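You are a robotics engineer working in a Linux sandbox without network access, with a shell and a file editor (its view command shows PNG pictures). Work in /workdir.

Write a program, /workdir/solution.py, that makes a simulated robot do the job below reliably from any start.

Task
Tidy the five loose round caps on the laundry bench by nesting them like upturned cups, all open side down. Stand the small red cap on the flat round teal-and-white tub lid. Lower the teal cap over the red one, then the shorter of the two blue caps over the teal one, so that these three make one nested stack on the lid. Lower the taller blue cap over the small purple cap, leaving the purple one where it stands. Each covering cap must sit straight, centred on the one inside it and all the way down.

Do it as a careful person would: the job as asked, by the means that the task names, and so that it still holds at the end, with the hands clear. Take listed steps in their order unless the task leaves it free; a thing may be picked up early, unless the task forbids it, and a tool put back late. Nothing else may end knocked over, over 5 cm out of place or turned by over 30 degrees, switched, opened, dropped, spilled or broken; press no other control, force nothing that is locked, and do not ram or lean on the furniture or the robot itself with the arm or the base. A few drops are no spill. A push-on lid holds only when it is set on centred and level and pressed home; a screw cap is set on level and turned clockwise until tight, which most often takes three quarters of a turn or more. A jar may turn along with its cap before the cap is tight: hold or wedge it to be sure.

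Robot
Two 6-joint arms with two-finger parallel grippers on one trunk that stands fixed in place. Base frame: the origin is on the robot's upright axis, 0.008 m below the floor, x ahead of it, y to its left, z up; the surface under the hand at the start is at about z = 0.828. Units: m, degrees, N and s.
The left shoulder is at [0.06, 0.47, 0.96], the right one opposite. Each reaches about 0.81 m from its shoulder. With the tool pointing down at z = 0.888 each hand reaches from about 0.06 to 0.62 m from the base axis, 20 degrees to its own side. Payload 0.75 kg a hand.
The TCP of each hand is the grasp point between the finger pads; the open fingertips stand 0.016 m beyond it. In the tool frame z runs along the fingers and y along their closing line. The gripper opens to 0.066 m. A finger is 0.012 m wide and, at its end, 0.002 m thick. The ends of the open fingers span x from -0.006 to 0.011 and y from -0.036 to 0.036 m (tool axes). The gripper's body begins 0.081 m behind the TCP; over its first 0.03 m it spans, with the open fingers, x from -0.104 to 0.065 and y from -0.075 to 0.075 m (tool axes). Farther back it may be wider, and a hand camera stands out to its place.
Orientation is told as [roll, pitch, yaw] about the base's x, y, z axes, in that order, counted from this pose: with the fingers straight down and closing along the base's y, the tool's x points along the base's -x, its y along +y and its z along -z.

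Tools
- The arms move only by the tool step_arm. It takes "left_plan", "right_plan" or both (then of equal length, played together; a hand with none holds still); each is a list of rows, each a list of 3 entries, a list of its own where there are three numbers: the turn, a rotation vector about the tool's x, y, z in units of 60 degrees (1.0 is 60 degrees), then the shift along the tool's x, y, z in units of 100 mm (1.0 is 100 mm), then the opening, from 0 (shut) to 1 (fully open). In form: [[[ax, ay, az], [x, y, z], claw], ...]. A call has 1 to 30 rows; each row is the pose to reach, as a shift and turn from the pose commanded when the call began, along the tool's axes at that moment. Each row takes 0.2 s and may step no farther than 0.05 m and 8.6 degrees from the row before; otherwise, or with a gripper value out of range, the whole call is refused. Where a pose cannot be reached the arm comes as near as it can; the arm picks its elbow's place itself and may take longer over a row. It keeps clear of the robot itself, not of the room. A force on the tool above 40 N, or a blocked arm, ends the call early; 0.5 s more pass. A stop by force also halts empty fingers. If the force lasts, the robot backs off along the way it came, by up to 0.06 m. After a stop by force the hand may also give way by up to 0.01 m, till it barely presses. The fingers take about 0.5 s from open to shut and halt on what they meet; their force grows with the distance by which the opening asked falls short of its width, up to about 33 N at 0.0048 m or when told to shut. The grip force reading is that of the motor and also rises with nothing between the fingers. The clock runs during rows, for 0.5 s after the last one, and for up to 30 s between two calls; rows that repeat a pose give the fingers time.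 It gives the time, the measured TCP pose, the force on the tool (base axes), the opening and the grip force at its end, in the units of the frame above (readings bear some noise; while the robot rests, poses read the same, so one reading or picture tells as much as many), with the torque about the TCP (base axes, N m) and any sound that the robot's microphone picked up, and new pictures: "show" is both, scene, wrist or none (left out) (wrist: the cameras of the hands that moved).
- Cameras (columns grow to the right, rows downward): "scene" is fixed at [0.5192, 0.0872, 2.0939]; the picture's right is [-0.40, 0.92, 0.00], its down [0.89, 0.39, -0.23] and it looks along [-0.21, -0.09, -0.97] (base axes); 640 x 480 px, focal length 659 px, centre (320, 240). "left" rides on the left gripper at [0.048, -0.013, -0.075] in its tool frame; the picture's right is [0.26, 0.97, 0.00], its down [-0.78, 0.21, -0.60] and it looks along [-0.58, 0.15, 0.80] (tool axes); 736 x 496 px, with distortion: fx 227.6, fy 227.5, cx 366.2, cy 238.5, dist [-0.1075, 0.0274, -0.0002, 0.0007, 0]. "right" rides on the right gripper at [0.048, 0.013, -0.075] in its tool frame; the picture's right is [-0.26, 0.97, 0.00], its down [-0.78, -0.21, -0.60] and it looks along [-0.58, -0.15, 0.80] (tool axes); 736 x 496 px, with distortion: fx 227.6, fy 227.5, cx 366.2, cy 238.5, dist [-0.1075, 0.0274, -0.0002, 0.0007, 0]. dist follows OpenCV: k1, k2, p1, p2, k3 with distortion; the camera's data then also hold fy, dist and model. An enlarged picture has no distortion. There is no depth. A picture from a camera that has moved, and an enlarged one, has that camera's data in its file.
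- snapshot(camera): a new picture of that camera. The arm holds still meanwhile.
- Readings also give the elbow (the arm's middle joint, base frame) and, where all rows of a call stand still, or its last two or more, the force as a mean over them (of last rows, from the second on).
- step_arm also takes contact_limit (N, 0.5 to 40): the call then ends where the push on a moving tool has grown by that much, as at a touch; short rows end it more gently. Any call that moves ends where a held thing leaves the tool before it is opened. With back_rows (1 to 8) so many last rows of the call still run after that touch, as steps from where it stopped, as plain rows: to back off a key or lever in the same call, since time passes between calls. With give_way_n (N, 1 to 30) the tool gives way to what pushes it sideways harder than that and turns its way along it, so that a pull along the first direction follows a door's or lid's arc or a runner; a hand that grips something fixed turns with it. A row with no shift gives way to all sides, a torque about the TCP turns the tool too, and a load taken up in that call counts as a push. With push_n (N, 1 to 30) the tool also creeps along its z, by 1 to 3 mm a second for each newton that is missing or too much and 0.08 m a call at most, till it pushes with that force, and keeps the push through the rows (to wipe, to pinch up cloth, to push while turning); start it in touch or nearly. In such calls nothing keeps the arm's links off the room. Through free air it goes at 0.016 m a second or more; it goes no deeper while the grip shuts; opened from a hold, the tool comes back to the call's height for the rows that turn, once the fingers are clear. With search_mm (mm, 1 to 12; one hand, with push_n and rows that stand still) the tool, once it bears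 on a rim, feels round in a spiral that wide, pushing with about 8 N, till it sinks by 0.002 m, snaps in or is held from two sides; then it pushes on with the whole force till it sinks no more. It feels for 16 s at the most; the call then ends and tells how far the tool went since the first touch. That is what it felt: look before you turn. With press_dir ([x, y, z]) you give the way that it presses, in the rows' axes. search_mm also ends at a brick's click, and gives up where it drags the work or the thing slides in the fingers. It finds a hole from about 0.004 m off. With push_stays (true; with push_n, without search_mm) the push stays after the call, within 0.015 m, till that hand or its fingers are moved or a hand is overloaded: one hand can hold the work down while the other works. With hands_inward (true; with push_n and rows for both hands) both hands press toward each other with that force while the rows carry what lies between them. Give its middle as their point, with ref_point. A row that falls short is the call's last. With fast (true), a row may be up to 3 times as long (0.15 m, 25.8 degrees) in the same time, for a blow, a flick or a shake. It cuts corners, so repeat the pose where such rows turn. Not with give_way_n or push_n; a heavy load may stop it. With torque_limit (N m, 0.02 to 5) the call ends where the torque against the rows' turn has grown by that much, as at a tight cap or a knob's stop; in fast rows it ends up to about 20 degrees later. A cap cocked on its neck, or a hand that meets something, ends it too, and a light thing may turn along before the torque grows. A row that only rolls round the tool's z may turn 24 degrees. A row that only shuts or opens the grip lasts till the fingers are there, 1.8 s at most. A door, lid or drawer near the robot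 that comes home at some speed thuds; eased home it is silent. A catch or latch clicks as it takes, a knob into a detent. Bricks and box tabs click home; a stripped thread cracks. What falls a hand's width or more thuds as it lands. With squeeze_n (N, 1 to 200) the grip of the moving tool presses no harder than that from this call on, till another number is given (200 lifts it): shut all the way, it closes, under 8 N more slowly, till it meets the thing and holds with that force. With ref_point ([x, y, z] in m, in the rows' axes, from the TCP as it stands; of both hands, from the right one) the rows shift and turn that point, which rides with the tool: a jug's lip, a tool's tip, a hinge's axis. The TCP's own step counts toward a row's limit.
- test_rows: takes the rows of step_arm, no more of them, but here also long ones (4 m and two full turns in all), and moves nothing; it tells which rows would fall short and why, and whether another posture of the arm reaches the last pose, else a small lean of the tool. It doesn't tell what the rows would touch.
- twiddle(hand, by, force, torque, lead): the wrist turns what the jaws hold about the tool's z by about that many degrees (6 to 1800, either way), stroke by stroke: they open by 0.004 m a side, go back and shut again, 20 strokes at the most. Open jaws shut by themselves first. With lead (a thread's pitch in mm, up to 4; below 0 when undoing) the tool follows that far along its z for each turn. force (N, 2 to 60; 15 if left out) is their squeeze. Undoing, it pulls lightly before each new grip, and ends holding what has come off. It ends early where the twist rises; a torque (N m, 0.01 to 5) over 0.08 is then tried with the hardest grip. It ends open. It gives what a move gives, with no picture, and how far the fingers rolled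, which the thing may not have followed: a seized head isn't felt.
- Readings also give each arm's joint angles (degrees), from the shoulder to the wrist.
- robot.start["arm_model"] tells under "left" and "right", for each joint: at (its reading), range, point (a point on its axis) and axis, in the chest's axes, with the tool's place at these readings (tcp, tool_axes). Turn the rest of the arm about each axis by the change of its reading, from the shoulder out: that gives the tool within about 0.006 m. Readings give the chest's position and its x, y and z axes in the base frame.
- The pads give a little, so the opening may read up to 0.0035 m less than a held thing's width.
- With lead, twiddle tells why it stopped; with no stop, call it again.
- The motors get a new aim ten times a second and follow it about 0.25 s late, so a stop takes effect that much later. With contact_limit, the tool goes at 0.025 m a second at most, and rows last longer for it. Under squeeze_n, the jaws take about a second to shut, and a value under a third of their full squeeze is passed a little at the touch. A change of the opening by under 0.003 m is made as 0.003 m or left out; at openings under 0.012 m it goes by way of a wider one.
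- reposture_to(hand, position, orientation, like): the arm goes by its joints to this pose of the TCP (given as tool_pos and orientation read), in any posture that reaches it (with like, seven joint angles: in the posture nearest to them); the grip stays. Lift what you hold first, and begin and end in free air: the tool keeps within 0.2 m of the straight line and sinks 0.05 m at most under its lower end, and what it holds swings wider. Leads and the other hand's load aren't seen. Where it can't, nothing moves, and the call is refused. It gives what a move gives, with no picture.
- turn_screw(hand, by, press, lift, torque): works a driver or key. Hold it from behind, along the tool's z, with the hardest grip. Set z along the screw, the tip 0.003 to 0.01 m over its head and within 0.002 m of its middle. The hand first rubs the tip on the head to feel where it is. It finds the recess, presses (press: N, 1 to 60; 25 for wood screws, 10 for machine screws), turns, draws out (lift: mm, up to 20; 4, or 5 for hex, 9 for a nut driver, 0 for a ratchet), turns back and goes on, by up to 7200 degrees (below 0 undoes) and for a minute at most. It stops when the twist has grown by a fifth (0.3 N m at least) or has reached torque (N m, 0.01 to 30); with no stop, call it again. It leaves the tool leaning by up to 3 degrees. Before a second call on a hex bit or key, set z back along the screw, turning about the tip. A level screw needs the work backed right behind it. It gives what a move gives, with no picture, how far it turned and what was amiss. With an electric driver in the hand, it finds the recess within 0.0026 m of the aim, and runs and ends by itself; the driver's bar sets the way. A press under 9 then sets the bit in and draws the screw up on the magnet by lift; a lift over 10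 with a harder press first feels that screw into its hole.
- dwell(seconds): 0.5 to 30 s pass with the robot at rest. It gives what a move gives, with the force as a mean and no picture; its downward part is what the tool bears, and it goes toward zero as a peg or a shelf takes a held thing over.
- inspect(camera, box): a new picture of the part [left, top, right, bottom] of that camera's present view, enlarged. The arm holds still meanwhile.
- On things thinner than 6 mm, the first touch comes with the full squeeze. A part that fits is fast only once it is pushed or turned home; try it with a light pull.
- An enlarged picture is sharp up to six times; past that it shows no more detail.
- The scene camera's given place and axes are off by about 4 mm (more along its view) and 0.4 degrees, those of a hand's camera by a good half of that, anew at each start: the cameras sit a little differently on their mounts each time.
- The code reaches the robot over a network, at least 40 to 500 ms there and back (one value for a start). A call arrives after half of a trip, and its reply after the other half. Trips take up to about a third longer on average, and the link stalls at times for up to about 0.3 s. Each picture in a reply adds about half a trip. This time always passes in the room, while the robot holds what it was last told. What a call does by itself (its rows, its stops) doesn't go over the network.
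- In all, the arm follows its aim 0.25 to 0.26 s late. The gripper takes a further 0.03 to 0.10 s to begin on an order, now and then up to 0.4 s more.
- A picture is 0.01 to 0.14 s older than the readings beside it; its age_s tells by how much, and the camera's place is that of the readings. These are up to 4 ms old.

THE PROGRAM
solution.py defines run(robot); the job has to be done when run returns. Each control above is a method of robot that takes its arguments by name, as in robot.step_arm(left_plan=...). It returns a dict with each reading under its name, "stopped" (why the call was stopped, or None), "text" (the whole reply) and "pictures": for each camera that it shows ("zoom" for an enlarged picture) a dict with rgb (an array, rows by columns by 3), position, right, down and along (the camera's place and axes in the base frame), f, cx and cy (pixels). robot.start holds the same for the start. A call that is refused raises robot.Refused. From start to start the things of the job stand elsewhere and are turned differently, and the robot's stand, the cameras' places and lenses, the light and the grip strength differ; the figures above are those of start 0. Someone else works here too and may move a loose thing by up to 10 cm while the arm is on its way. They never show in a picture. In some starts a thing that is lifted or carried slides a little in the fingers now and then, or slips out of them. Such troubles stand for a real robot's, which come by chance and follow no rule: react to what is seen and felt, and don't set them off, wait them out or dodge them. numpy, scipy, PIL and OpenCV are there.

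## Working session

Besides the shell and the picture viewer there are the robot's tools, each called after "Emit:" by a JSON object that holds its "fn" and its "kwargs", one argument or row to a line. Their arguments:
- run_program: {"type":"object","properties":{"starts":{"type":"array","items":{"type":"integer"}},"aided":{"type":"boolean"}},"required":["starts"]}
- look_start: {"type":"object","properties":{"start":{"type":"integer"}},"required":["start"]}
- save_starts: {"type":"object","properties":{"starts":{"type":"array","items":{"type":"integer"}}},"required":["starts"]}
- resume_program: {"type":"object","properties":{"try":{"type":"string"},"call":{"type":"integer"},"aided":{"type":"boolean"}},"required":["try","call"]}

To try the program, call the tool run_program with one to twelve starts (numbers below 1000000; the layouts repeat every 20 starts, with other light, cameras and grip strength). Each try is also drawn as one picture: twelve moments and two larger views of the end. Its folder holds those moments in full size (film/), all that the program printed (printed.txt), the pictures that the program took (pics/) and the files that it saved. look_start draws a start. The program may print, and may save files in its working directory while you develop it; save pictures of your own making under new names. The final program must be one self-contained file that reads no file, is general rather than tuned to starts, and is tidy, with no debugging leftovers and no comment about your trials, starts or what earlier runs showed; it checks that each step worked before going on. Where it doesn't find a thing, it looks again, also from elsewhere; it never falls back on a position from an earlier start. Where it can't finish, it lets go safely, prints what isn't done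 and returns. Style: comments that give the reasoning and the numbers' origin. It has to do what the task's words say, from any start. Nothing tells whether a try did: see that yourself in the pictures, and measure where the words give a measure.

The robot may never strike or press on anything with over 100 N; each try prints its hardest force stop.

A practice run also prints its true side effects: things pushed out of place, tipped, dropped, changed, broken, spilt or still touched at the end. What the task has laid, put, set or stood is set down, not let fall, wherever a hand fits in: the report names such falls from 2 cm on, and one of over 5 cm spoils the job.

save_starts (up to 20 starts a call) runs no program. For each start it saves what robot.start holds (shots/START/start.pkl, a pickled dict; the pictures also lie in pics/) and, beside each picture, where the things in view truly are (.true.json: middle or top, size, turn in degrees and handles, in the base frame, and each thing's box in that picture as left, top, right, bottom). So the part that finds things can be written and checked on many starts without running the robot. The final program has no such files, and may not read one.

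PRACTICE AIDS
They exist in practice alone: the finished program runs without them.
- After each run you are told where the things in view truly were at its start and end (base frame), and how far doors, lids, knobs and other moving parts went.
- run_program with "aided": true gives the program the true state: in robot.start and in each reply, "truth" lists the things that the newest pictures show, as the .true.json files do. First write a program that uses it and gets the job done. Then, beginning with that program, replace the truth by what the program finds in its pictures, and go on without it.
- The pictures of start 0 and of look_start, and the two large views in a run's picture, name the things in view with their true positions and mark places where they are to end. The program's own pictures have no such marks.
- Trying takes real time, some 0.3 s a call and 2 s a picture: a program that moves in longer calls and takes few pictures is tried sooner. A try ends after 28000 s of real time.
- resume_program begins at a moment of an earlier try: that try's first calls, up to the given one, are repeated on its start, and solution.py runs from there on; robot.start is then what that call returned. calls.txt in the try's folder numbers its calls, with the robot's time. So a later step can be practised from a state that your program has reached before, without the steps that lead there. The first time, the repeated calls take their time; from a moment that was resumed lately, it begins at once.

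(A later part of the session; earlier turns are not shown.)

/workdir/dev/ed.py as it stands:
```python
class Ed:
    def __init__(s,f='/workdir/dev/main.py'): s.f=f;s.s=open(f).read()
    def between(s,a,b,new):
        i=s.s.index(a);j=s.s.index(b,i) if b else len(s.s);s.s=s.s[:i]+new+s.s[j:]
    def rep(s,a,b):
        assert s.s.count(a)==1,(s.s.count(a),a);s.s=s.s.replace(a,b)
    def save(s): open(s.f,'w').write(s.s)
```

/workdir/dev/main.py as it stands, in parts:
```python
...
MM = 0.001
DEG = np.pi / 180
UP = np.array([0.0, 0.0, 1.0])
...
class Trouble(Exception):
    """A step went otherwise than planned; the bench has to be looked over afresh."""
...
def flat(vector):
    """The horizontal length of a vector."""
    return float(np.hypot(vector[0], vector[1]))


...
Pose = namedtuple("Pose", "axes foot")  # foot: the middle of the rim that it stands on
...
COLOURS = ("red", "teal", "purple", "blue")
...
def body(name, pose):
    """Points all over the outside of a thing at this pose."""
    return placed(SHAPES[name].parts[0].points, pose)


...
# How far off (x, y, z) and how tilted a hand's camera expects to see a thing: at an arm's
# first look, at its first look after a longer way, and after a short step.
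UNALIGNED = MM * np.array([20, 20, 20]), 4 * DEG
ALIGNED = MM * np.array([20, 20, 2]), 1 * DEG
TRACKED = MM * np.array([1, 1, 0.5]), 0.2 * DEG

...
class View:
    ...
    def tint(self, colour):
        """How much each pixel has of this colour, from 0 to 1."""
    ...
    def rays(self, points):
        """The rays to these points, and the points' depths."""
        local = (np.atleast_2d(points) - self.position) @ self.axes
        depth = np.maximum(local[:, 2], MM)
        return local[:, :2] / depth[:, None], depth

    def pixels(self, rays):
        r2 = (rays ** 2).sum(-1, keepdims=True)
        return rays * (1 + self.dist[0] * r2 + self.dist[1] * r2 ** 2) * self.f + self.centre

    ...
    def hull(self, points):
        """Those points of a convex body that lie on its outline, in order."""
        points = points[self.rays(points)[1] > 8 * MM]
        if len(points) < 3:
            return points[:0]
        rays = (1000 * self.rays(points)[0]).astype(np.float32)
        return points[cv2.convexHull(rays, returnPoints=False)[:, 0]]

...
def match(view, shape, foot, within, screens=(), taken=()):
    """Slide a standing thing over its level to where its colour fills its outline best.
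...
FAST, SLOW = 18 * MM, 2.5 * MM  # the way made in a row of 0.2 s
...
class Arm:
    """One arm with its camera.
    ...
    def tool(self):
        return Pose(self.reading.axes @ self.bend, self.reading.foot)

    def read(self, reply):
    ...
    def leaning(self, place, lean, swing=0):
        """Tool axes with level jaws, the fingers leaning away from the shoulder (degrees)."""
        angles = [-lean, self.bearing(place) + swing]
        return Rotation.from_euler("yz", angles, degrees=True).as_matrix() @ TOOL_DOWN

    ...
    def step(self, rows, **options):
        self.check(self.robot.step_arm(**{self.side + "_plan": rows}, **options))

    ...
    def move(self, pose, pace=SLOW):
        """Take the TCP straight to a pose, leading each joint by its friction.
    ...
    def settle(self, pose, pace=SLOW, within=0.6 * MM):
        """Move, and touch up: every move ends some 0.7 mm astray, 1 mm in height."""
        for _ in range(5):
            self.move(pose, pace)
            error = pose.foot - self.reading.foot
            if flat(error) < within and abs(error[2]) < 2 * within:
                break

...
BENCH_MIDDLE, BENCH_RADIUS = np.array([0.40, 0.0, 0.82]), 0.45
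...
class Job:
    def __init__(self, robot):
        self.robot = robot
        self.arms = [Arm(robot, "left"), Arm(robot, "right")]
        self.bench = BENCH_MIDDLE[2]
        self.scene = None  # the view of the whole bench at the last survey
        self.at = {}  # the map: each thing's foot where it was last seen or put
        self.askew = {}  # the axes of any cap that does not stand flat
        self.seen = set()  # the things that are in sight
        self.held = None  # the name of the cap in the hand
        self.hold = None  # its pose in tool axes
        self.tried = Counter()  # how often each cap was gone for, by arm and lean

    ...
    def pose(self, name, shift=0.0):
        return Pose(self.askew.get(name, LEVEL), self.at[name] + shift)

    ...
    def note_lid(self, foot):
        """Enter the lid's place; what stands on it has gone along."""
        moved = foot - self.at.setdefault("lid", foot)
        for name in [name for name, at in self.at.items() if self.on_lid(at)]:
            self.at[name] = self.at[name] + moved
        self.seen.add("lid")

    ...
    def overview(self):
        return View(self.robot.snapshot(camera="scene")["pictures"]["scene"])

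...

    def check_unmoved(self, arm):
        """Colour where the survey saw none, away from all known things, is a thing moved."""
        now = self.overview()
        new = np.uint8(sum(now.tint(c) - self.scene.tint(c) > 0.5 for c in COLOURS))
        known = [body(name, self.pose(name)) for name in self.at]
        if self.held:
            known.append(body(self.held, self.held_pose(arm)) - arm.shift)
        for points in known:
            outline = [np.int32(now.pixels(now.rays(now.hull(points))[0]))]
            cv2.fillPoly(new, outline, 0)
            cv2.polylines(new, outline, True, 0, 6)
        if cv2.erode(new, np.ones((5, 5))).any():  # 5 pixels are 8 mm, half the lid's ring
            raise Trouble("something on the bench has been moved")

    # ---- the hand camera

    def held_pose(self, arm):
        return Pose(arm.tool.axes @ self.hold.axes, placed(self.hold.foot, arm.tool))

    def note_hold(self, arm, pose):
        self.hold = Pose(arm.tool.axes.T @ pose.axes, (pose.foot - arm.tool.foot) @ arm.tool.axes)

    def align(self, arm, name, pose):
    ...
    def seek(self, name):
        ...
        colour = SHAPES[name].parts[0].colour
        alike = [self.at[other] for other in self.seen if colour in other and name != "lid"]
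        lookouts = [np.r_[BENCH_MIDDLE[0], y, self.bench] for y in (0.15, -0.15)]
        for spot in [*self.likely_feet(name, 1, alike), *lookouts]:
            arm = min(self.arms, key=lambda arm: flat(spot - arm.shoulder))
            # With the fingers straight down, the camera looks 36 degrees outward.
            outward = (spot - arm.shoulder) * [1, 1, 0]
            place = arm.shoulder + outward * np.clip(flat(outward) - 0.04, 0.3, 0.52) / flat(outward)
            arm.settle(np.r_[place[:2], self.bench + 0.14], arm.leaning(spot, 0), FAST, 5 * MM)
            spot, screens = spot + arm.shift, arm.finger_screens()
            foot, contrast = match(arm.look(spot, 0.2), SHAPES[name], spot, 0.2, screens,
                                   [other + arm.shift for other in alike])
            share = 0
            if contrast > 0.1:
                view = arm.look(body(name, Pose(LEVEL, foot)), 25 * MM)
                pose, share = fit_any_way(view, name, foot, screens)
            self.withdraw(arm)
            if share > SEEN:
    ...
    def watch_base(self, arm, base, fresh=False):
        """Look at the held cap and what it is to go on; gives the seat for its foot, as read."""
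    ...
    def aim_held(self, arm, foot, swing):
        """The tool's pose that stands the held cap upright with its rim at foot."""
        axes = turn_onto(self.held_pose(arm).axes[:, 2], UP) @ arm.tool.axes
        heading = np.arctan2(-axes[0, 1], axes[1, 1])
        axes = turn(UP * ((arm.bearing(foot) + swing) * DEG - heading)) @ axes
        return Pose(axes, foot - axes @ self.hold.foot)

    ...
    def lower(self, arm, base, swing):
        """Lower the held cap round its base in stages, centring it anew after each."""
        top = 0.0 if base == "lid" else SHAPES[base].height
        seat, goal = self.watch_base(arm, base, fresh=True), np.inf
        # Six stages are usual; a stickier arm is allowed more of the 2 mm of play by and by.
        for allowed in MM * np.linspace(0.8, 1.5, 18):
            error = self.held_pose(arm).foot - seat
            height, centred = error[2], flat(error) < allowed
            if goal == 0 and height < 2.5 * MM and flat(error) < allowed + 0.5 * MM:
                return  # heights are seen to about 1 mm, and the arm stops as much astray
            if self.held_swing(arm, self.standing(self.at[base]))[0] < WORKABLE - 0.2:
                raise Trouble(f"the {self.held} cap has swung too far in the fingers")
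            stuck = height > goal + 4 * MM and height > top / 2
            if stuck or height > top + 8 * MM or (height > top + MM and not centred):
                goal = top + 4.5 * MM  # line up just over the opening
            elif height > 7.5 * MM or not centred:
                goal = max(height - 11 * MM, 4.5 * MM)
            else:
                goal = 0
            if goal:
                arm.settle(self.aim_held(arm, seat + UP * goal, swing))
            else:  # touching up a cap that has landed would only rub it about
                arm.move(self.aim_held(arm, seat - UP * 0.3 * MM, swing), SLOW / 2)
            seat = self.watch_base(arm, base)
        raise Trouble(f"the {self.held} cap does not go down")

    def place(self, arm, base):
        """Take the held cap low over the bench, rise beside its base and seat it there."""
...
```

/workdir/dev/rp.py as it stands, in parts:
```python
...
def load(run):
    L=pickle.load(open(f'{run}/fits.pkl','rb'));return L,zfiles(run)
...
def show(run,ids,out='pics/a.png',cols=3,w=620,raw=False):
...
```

```bash
cd /workdir; sed -n '/GRIP c233/,/c247/p' runs/012_start30/dbg.txt | cut -c1-200; sed -n '/GRIP c191/,/c212/p' runs/012_start23/dbg.txt | cut -c1-200
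```

```text
  GRIP c233 (0.0,) 0.0546 [ 35.4  13.7 117.8  -1.5  19.1   1.5]
     fit 167 held tall blue z78 d [ 1.3 -0.5  0.4] tilt [0.1 0.2] q 0.83 
     fit 168 held tall blue z79 d [-0.2  0.   0. ] tilt [ 0.3 -0.4] q 0.93 
     fit 169 held tall blue z80 d [-0. -0.  0.] tilt [-0.2 -0.5] q 0.90 
     fit 170 thing purple z80 d [ 0.5  2.2 -5.5] tilt [0.3 0.1] q 0.78 
  watch c241 t355 purple shift [-6.4  7.4  7.8] bend [-0.1  1.2  0.1] err [ 3.3  2.2 40.9] hold [17.5 -0.  36.9] [-26.9   0. ] op 54.6
     fit 171 held tall blue z81 d [-0. -0.  0.] tilt [0.3 0.2] q 0.92 
     fit 172 thing purple z81 d [0.7 0.3 0.2] tilt [0. 0.] q 0.85 
  watch c245 t361 purple shift [-5.7  7.8  8. ] bend [-0.1  1.2  0.1] err [-0.7 -0.1 28.8] hold [17.5 -0.  36.8] [-27.1   0. ] op 54.6
     fit 173 held tall blue z82 d [-0. -0.  0.] tilt [0. 0.] q 0.89 
     fit 174 thing purple z82 d [0.6 0.3 0.1] tilt [0. 0.] q 1.00 
  watch c247 t364 purple shift [-5.1  8.1  8.2] bend [-0.1  1.2  0.1] err [-1.   0.1 18.1] hold [17.5 -0.  36.8] [-26.9   0.1] op 54.6
  GRIP c191 (0.0,) 0.0542 [ 54.4   8.  125.4  -7.2  20.2   6.7]
     fit 156 held tall blue z70 d [-0.1  0.5 -0.2] tilt [-0.2 -1. ] q 0.93 
     fit 157 held tall blue z71 d [-0.2 -0.2  0.3] tilt [0.4 0.2] q 0.87 
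     fit 158 held tall blue z72 d [ 0.1  0.1 -0.1] tilt [-0.4 -0.2] q 0.90 
     fit 159 thing purple z72 d [-0.1 -1.1  0.9] tilt [ 0.2 -0.1] q 0.78 
  watch c200 t300 purple shift [-1.   4.3 13.3] bend [-1.8  2.6  1.1] err [ 2.6  5.5 33.3] hold [15.3  0.1 37.6] [-22.2  -0.3] op 54.2
     fit 160 held tall blue z73 d [-0.  -0.1  0.1] tilt [0.  0.4] q 0.89 
     fit 161 thing purple z73 d [-0.1  0.2 -0.1] tilt [-0. -0.] q 1.00 
  watch c206 t309 purple shift [-1.1  4.5 13.2] bend [-1.8  2.6  1.1] err [ 0.1 -1.1 27.7] hold [15.3  0.1 37.5] [-22.4  -0.3] op 54.2
     fit 162 held tall blue z74 d [ 0. -0.  0.] tilt [0.3 0.3] q 0.93 
     fit 163 thing purple z74 d [ 0.2 -0.  -0.1] tilt [-0. -0.] q 1.00 
  watch c212 t318 purple shift [-1.   4.4 13.1] bend [-1.8  2.6  1.1] err [-0.6 -0.6 27.7] hold [15.3  0.1 37.5] [-22.5  -0.3] op 54.2
```

```bash
cd /workdir; python - <<'E'
import sys;sys.path.insert(0,'dev')
from rp import *
show('runs/012_start30',[170,172,174],out='pics/a1.png');show('runs/012_start23',[159,161,163],out='pics/a2.png')
cv2.imwrite('pics/a.png',np.vstack([cv2.imread('pics/a1.png'),cv2.imread('pics/a2.png')]))
E
```

```text
(no output)
```

View /workdir/pics/a.png

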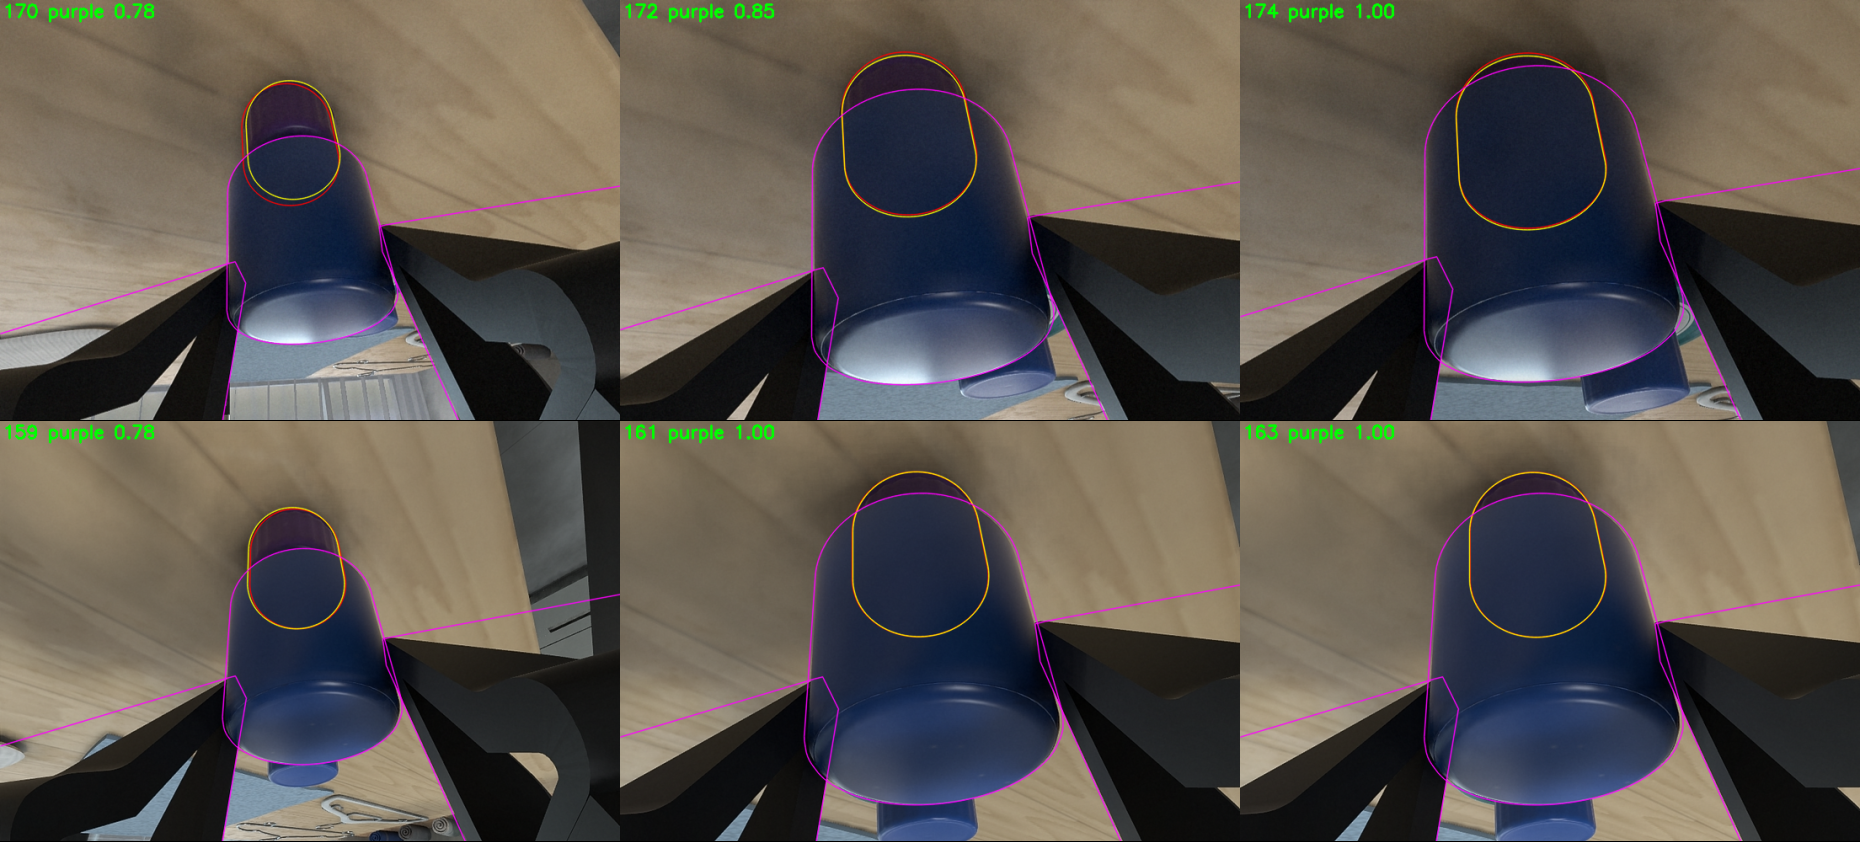

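```bash
cd /workdir; cat > dev/t_shift.py <<'E'
import re,glob,sys,numpy as np,collections
np.set_printoptions(linewidth=200,suppress=True,precision=1)
D=collections.defaultdict(list);P=collections.defaultdict(list)
for f in sum([sorted(glob.glob(f'runs/{p}*/dbg.txt')) for p in sys.argv[1:]],[]):
    last=None;seq=[]
    for l in open(f):
        m=re.match(r'\s+watch c\d+ t\d+ (.*?) shift \[(.*?)\]',l)
        if l.startswith('PLAN'): seq=[]
        if not m: continue
        s=np.array(m.group(2).split(),float)
        if 'pinch' in l: last=s;seq.append(s);nm=m.group(1)
        elif last is not None:
            D[m.group(1)].append(s-last);last=None
            if len(seq)==5:P[nm].append([x[2]-seq[-1][2] for x in seq[:4]])
for k,v in D.items():
    v=np.array(v);print(k,len(v),'mean',v.mean(0),'sd',v.std(0),'z',np.sort(v[:,2]))
for k,v in P.items():
    v=np.array(v);print('pick',k,v.mean(0),v.std(0),np.abs(v).max(0))
E
python dev/t_shift.py 010 011 012
```

```text
lid 26 mean [-0.5 -0.  -0.2] sd [0.9 0.8 0.5] z [-1.2 -1.1 -0.8 -0.7 -0.5 -0.5 -0.4 -0.4 -0.3 -0.3 -0.2 -0.2 -0.2 -0.2 -0.2 -0.1  0.   0.   0.   0.1  0.3  0.3  0.4  0.4  0.4  0.8]
red 25 mean [-0.1 -0.5 -0.3] sd [0.9 1.4 0.7] z [-1.6 -1.3 -1.  -1.  -1.  -0.9 -0.8 -0.7 -0.7 -0.4 -0.4 -0.3 -0.3 -0.2 -0.1 -0.1 -0.1  0.   0.   0.   0.1  0.2  0.6  0.8  1.4]
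teal 23 mean [ 0.5 -0.9 -0.6] sd [1.6 1.5 1. ] z [-3.3 -1.9 -1.4 -1.3 -1.3 -1.2 -1.2 -1.  -0.9 -0.9 -0.9 -0.8 -0.8 -0.7 -0.4 -0.1  0.   0.   0.3  0.3  0.8  0.9  1.1]
purple 26 mean [-0.1 -0.7  0.4] sd [0.8 0.9 1.4] z [-5.5 -1.5 -0.6 -0.3 -0.3  0.   0.2  0.3  0.4  0.5  0.5  0.5  0.6  0.7  0.9  1.   1.   1.1  1.1  1.1  1.2  1.2  1.3  1.4  1.5  2.1]
pick red [-1.7 -0.9 -0.6 -0.2] [1.  0.4 0.4 0.2] [4.7 1.8 1.3 0.6]
pick teal [-1.  -0.6 -0.4 -0.1] [0.4 0.2 0.2 0.2] [2.  1.1 0.8 0.5]
pick short blue [-0.9 -0.5 -0.3 -0.1] [0.4 0.3 0.3 0.2] [1.8 1.  0.7 0.7]
pick tall blue [ 0.1 -0.   0.  -0.1] [0.4 0.3 0.3 0.2] [0.8 0.7 0.7 0.6]
```

```bash
cd /workdir; cat > dev/t_final.py <<'E'
import re,glob,sys,numpy as np,collections
np.set_printoptions(linewidth=200,suppress=True,precision=2)
D=collections.defaultdict(list)
for f in sum([sorted(glob.glob(f'runs/{p}*/dbg.txt')) for p in sys.argv[1:]],[]):
    err=None;prev=None
    for l in open(f):
        if l.startswith('PLAN'):
            m=re.match(r"PLAN (.*?) \('(\w+)'",l)
            if m: cap,side=m.groups();err=None
        m=re.match(r'\s+watch c\d+ t\d+ (.*?) shift .*err \[(.*?)\]',l)
        if m: base=m.group(1);err=np.array(m.group(2).split(),float)
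        if 'TROUBLE' in l: err=None
        if l.startswith('SURVEY'):
            S={k:np.array(eval(v)) for k,v in re.findall(r'(\w\w)(\[.*?\])',l)}
            if err is not None and cap[:2] in S and base[:2] in prev:
                d=S[cap[:2]]-prev[base[:2]]
                if base!='purple': d-=S['li']-prev['li']
                o=S[cap[:2]][:2]-[60,470 if side=='left' else -470];o/=np.hypot(*o);R=np.array([o,[-o[1],o[0]]])
                sg=np.array([1,1 if side=='left' else -1])
                D[cap].append(np.r_[R@d[:2]*sg,R@err[:2]*sg,R@(d[:2]-err[:2])*sg,err[2],np.hypot(*d[:2])])
            prev=S;err=None
for k,v in D.items():
    v=np.array(v);print(k,len(v),'\n  mean',v.mean(0),'\n  sd  ',v.std(0),'\n  ',np.sort(v[:,-1]).round(1))
E
python dev/t_final.py 010 011 012
```

```text
red 26 
  mean [-0.02 -0.09  0.3  -0.09 -0.32 -0.    4.53  0.86] 
  sd   [0.71 0.62 0.65 0.61 0.34 0.34 4.63 0.39] 
   [0.1 0.2 0.2 0.4 0.4 0.4 0.7 0.8 0.8 0.8 0.8 0.9 0.9 0.9 0.9 0.9 0.9 1.  1.  1.1 1.2 1.3 1.3 1.3 1.5 1.7]
teal 24 
  mean [-0.4  -0.52 -0.21 -0.25 -0.19 -0.27  0.24  0.94] 
  sd   [0.64 0.43 0.47 0.43 0.36 0.25 0.29 0.39] 
   [0.2 0.4 0.5 0.6 0.6 0.7 0.7 0.8 0.8 0.8 0.8 0.8 0.8 0.9 1.  1.  1.1 1.1 1.2 1.3 1.3 1.6 1.6 1.8]
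short blue 23 
  mean [-0.25  0.19  0.16  0.11 -0.42  0.08  0.25  0.8 ] 
  sd   [0.7  0.46 0.59 0.46 0.41 0.37 0.32 0.4 ] 
   [0.1 0.4 0.4 0.4 0.5 0.5 0.6 0.6 0.6 0.6 0.6 0.8 0.9 0.9 0.9 0.9 0.9 0.9 1.1 1.2 1.3 1.5 1.9]
tall blue 24 
  mean [-0.21 -0.15  0.04 -0.14 -0.25 -0.01 -0.06  1.06] 
  sd   [0.76 0.84 0.55 0.6  0.42 0.65 0.72 0.46] 
   [0.4 0.5 0.5 0.6 0.6 0.6 0.7 0.7 0.7 0.8 0.9 0.9 0.9 1.2 1.3 1.3 1.4 1.4 1.4 1.5 1.5 1.6 1.7 2.2]
```

```bash
cd /workdir; cp dev/main.py dev/main_v3.py; python - <<'E'
import sys;sys.path.insert(0,'dev')
from ed import Ed
e=Ed()
e.rep('''# first look, at its first look after a longer way, and after a short step.
UNALIGNED = MM * np.array([20, 20, 20]), 4 * DEG
ALIGNED = MM * np.array([20, 20, 2]), 1 * DEG
''','''# first look, at its first look after a longer way, and after a short step.  A known
# height is held tightly, as the edges of a half hidden cap can all err the same way.
UNALIGNED = MM * np.array([20, 20, 20]), 4 * DEG
ALIGNED = MM * np.array([20, 20, 0.2]), 1 * DEG
''')
e.rep('''        self.tried = Counter()''','''        self.heeded = 0  # the pixels of the scene whose change has been looked into
        self.tried = Counter()''')
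e.between('    def check_unmoved','    # ---- the hand camera','''    def check_unmoved(self, arm):
        """Colour where the survey saw none, beside a known thing, may be that thing moved."""
        now = self.overview()
        known = [body(name, self.pose(name)) for name in self.at]
        if self.held:
            known.append(body(self.held, self.held_pose(arm)) - arm.shift)
        bare = np.ones(now.hue.shape, np.uint8)
        for points in known:
            cv2.fillPoly(bare, [np.int32(now.pixels(now.rays(now.hull(points))[0]))], 0)
        aside = cv2.distanceTransform(bare, cv2.DIST_L2, 3) * now.rays(BENCH_MIDDLE)[1] / now.f
        new = np.any([now.tint(c) - self.scene.tint(c) > 0.5 for c in COLOURS], axis=0)
        new &= (aside > 5 * MM) & (aside < 0.1) & (self.heeded == 0)
        if cv2.erode(np.uint8(new), np.ones((5, 5))).any():  # 8 mm, half the lid's ring
            self.heeded |= cv2.dilate(np.uint8(new), np.ones((5, 5)))
            raise Trouble("something on the bench has been moved")

''')
e.rep('''        seat, goal = self.watch_base(arm, base, fresh=True), np.inf
''','''        seat, goal, landings = self.watch_base(arm, base, fresh=True), np.inf, 0
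''')
e.rep('''            if goal == 0 and height < 2.5 * MM and flat(error) < allowed + 0.5 * MM:
                return  # heights are seen to about 1 mm, and the arm stops as much astray
''','''            # Heights are seen to about 1 mm and the arm stops as much astray.  A cap that
            # stops somewhat higher twice stands on a seat whose height was misjudged.
            landed = goal == 0 and height < (2.5 if landings < 2 else 7.5) * MM
            if landed and flat(error) < allowed + 0.5 * MM:
                return
''')
e.rep('''                arm.move(self.aim_held(arm, seat - UP * 0.3 * MM, swing), SLOW / 2)
''','''                arm.move(self.aim_held(arm, seat - UP * 0.3 * MM, swing), SLOW / 2)
                landings += 1
''')
e.rep('''            arm.settle(np.r_[place[:2], self.bench + 0.14], arm.leaning(spot, 0), FAST, 5 * MM)
''','''            place[2] = self.bench + 0.14
            arm.settle(Pose(arm.leaning(spot, 0), place), FAST, 5 * MM)
''')
e.save()
E
grep -n "settle(\|\.move(" dev/main.py; ls runs/012_start30; cat runs/012_start30/printed.txt | head; python - <<'E'
import pickle
d=pickle.load(open('/workdir/shots/0/start.pkl','rb'));print(d.keys())
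E
```

```text
599:    def settle(self, pose, pace=SLOW, within=0.6 * MM):
602:            self.move(pose, pace)
643:                self.move(Pose(TOOL_DOWN, self.home + aside * inward), FAST)
869:            arm.settle(Pose(arm.leaning(spot, 0), place), FAST, 5 * MM)
1018:        arm.move(Pose(axes, np.r_[place[:2], self.bench + arm.shift[2] + FREE_AIR]), FAST)
1020:            arm.settle(aim(rise), pace, within)
1028:            arm.settle(aim(rise), within=MM)
1031:            arm.settle(aim(0))
1065:            arm.settle(Pose(start.axes, above + UP * rise), 2 * SLOW, within=1.5 * MM)
1067:        arm.settle(Pose(axes, place + UP * rise), FAST / 2, within=1.5 * MM)
1092:                arm.settle(self.aim_held(arm, seat + UP * goal, swing))
1094:                arm.move(self.aim_held(arm, seat - UP * 0.3 * MM, swing), SLOW / 2)
1124:                arm.move(self.aim_held(arm, foot + arm.shift - UP * 2 * MM, swing))
1157:                arm.move(Pose(arm.tool.axes, arm.tool.foot + UP * rise), pace)
1158:        arm.move(Pose(TOOL_DOWN @ arm.bend, arm.home), FAST)
calls.txt
dbg.txt
film
film.png
fits.pkl
pics
printed.txt
solution.py
Looking again: the tall blue cap does not go down
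['off [1.0, 0.7, 1.0, 0.4]'] plans 5 zooms 125 cpu 28 F (32, 180, 54.7)
dict_keys(['stopped', 'text', 't', 'left_tool_pos', 'left_orientation', 'left_force', 'left_moment', 'left_opening', 'left_grasp_force', 'left_joint angles', 'left_elbow', 'right_tool_pos', 'right_orientation', 'right_force', 'right_moment', 'right_opening', 'right_grasp_force', 'right_joint angles', 'right_elbow', 'chest position', 'chest axes', 'pictures', 'arm_model'])
```

```bash
cd /workdir; cat > dev/hooks.py <<'E'


# ======== DEV HOOKS: staged mishaps
_run2=run
def run(robot):
    key=round(robot.start['left_tool_pos'][0]+3*robot.start['right_tool_pos'][1]+7*robot.start['pictures']['scene']['position'][0],4)
    sc=_SCEN[key];print('STAGED',sc)
    saved=dict(Job.__dict__);savedA=dict(Arm.__dict__);st={'n':0}
    if sc[0]=='blind':      # the scene misses a thing in the first k surveys
        _,name,k=sc;oc,ol,os_=Job.survey_caps,Job.survey_lid,Job.survey
        def sv(s): st['n']+=1;return os_(s)
        def caps(s,names):
            old=s.at.get(name);oc(s,names)
            if name in names and st['n']<=k:
                s.seen.discard(name)
                if old is None:s.at.pop(name,None)
                else:s.at[name]=old
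        def lid(s):
            if not(name=='lid' and st['n']<=k):ol(s)
        Job.survey,Job.survey_caps,Job.survey_lid=sv,caps,lid
    if sc[0]=='drop':       # the fingers open at this share of the k-th carry of that cap
        _,name,k,share=sc;oc=Job.carry
        def carry(s,arm,goal,swing):
            if s.held==name: st['n']+=1
            if s.held==name and st['n']==k:
                os_=Arm.settle
                def settle(a,pose,pace=SLOW,within=.6*MM):
                    if pace==FAST/2:
                        Arm.settle=os_
                        os_(a,Pose(pose.axes,a.tool.foot+(pose.foot-a.tool.foot)*share),pace,within)
                        a.step([[[0,0,0],[0,0,0],1.0]]*4);a.step([[[0,0,0],[0,0,0],0.0]]*4)
                    return os_(a,pose,pace,within)
                Arm.settle=settle
            return oc(s,arm,goal,swing)
        Job.carry=carry
    if sc[0]=='stale':      # the map has a thing elsewhere when that cap is gone for
        _,cap,name,d=sc;op=Job.pick
        def pick(s,arm,c,lean):
            if c==cap and not st['n']:
                st['n']=1
                if name=='lid': s.note_lid(s.at[name]+np.array(d)*MM)
                else: s.at[name]=s.at[name]+np.array(d)*MM
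            return op(s,arm,c,lean)
        Job.pick=pick
    try:_run2(robot)
    finally:
        for c,sv_ in ((Job,saved),(Arm,savedA)):
            for k,v in sv_.items():
                if not k.startswith('__'):setattr(c,k,v)
E
cat > dev/mk.py <<'E'
import pickle,sys
S=eval(sys.argv[1]);D={}
for n,sc in S.items():
    s=pickle.load(open(f'/workdir/shots/{n}/start.pkl','rb'))
    D[float(round(s['left_tool_pos'][0]+3*s['right_tool_pos'][1]+7*s['pictures']['scene']['position'][0],4))]=sc
assert len(D)==len(S)
open('/workdir/solution.py','w').write(open('/workdir/dev/main.py').read()+open('/workdir/dev/tail.py').read()+'\n_SCEN=%r\n'%D+open('/workdir/dev/hooks.py').read())
E
python dev/mk.py "{0:('blind','red',1),1:('blind','lid',2),2:('blind','purple',4),3:('blind','short blue',3),4:('drop','red',2,0.3),5:('drop','teal',2,1.0),6:('drop','short blue',2,0.9),7:('drop','teal',2,0.5)}"; python -c "import ast;ast.parse(open('solution.py').read())"
```

```text
(no output)
```

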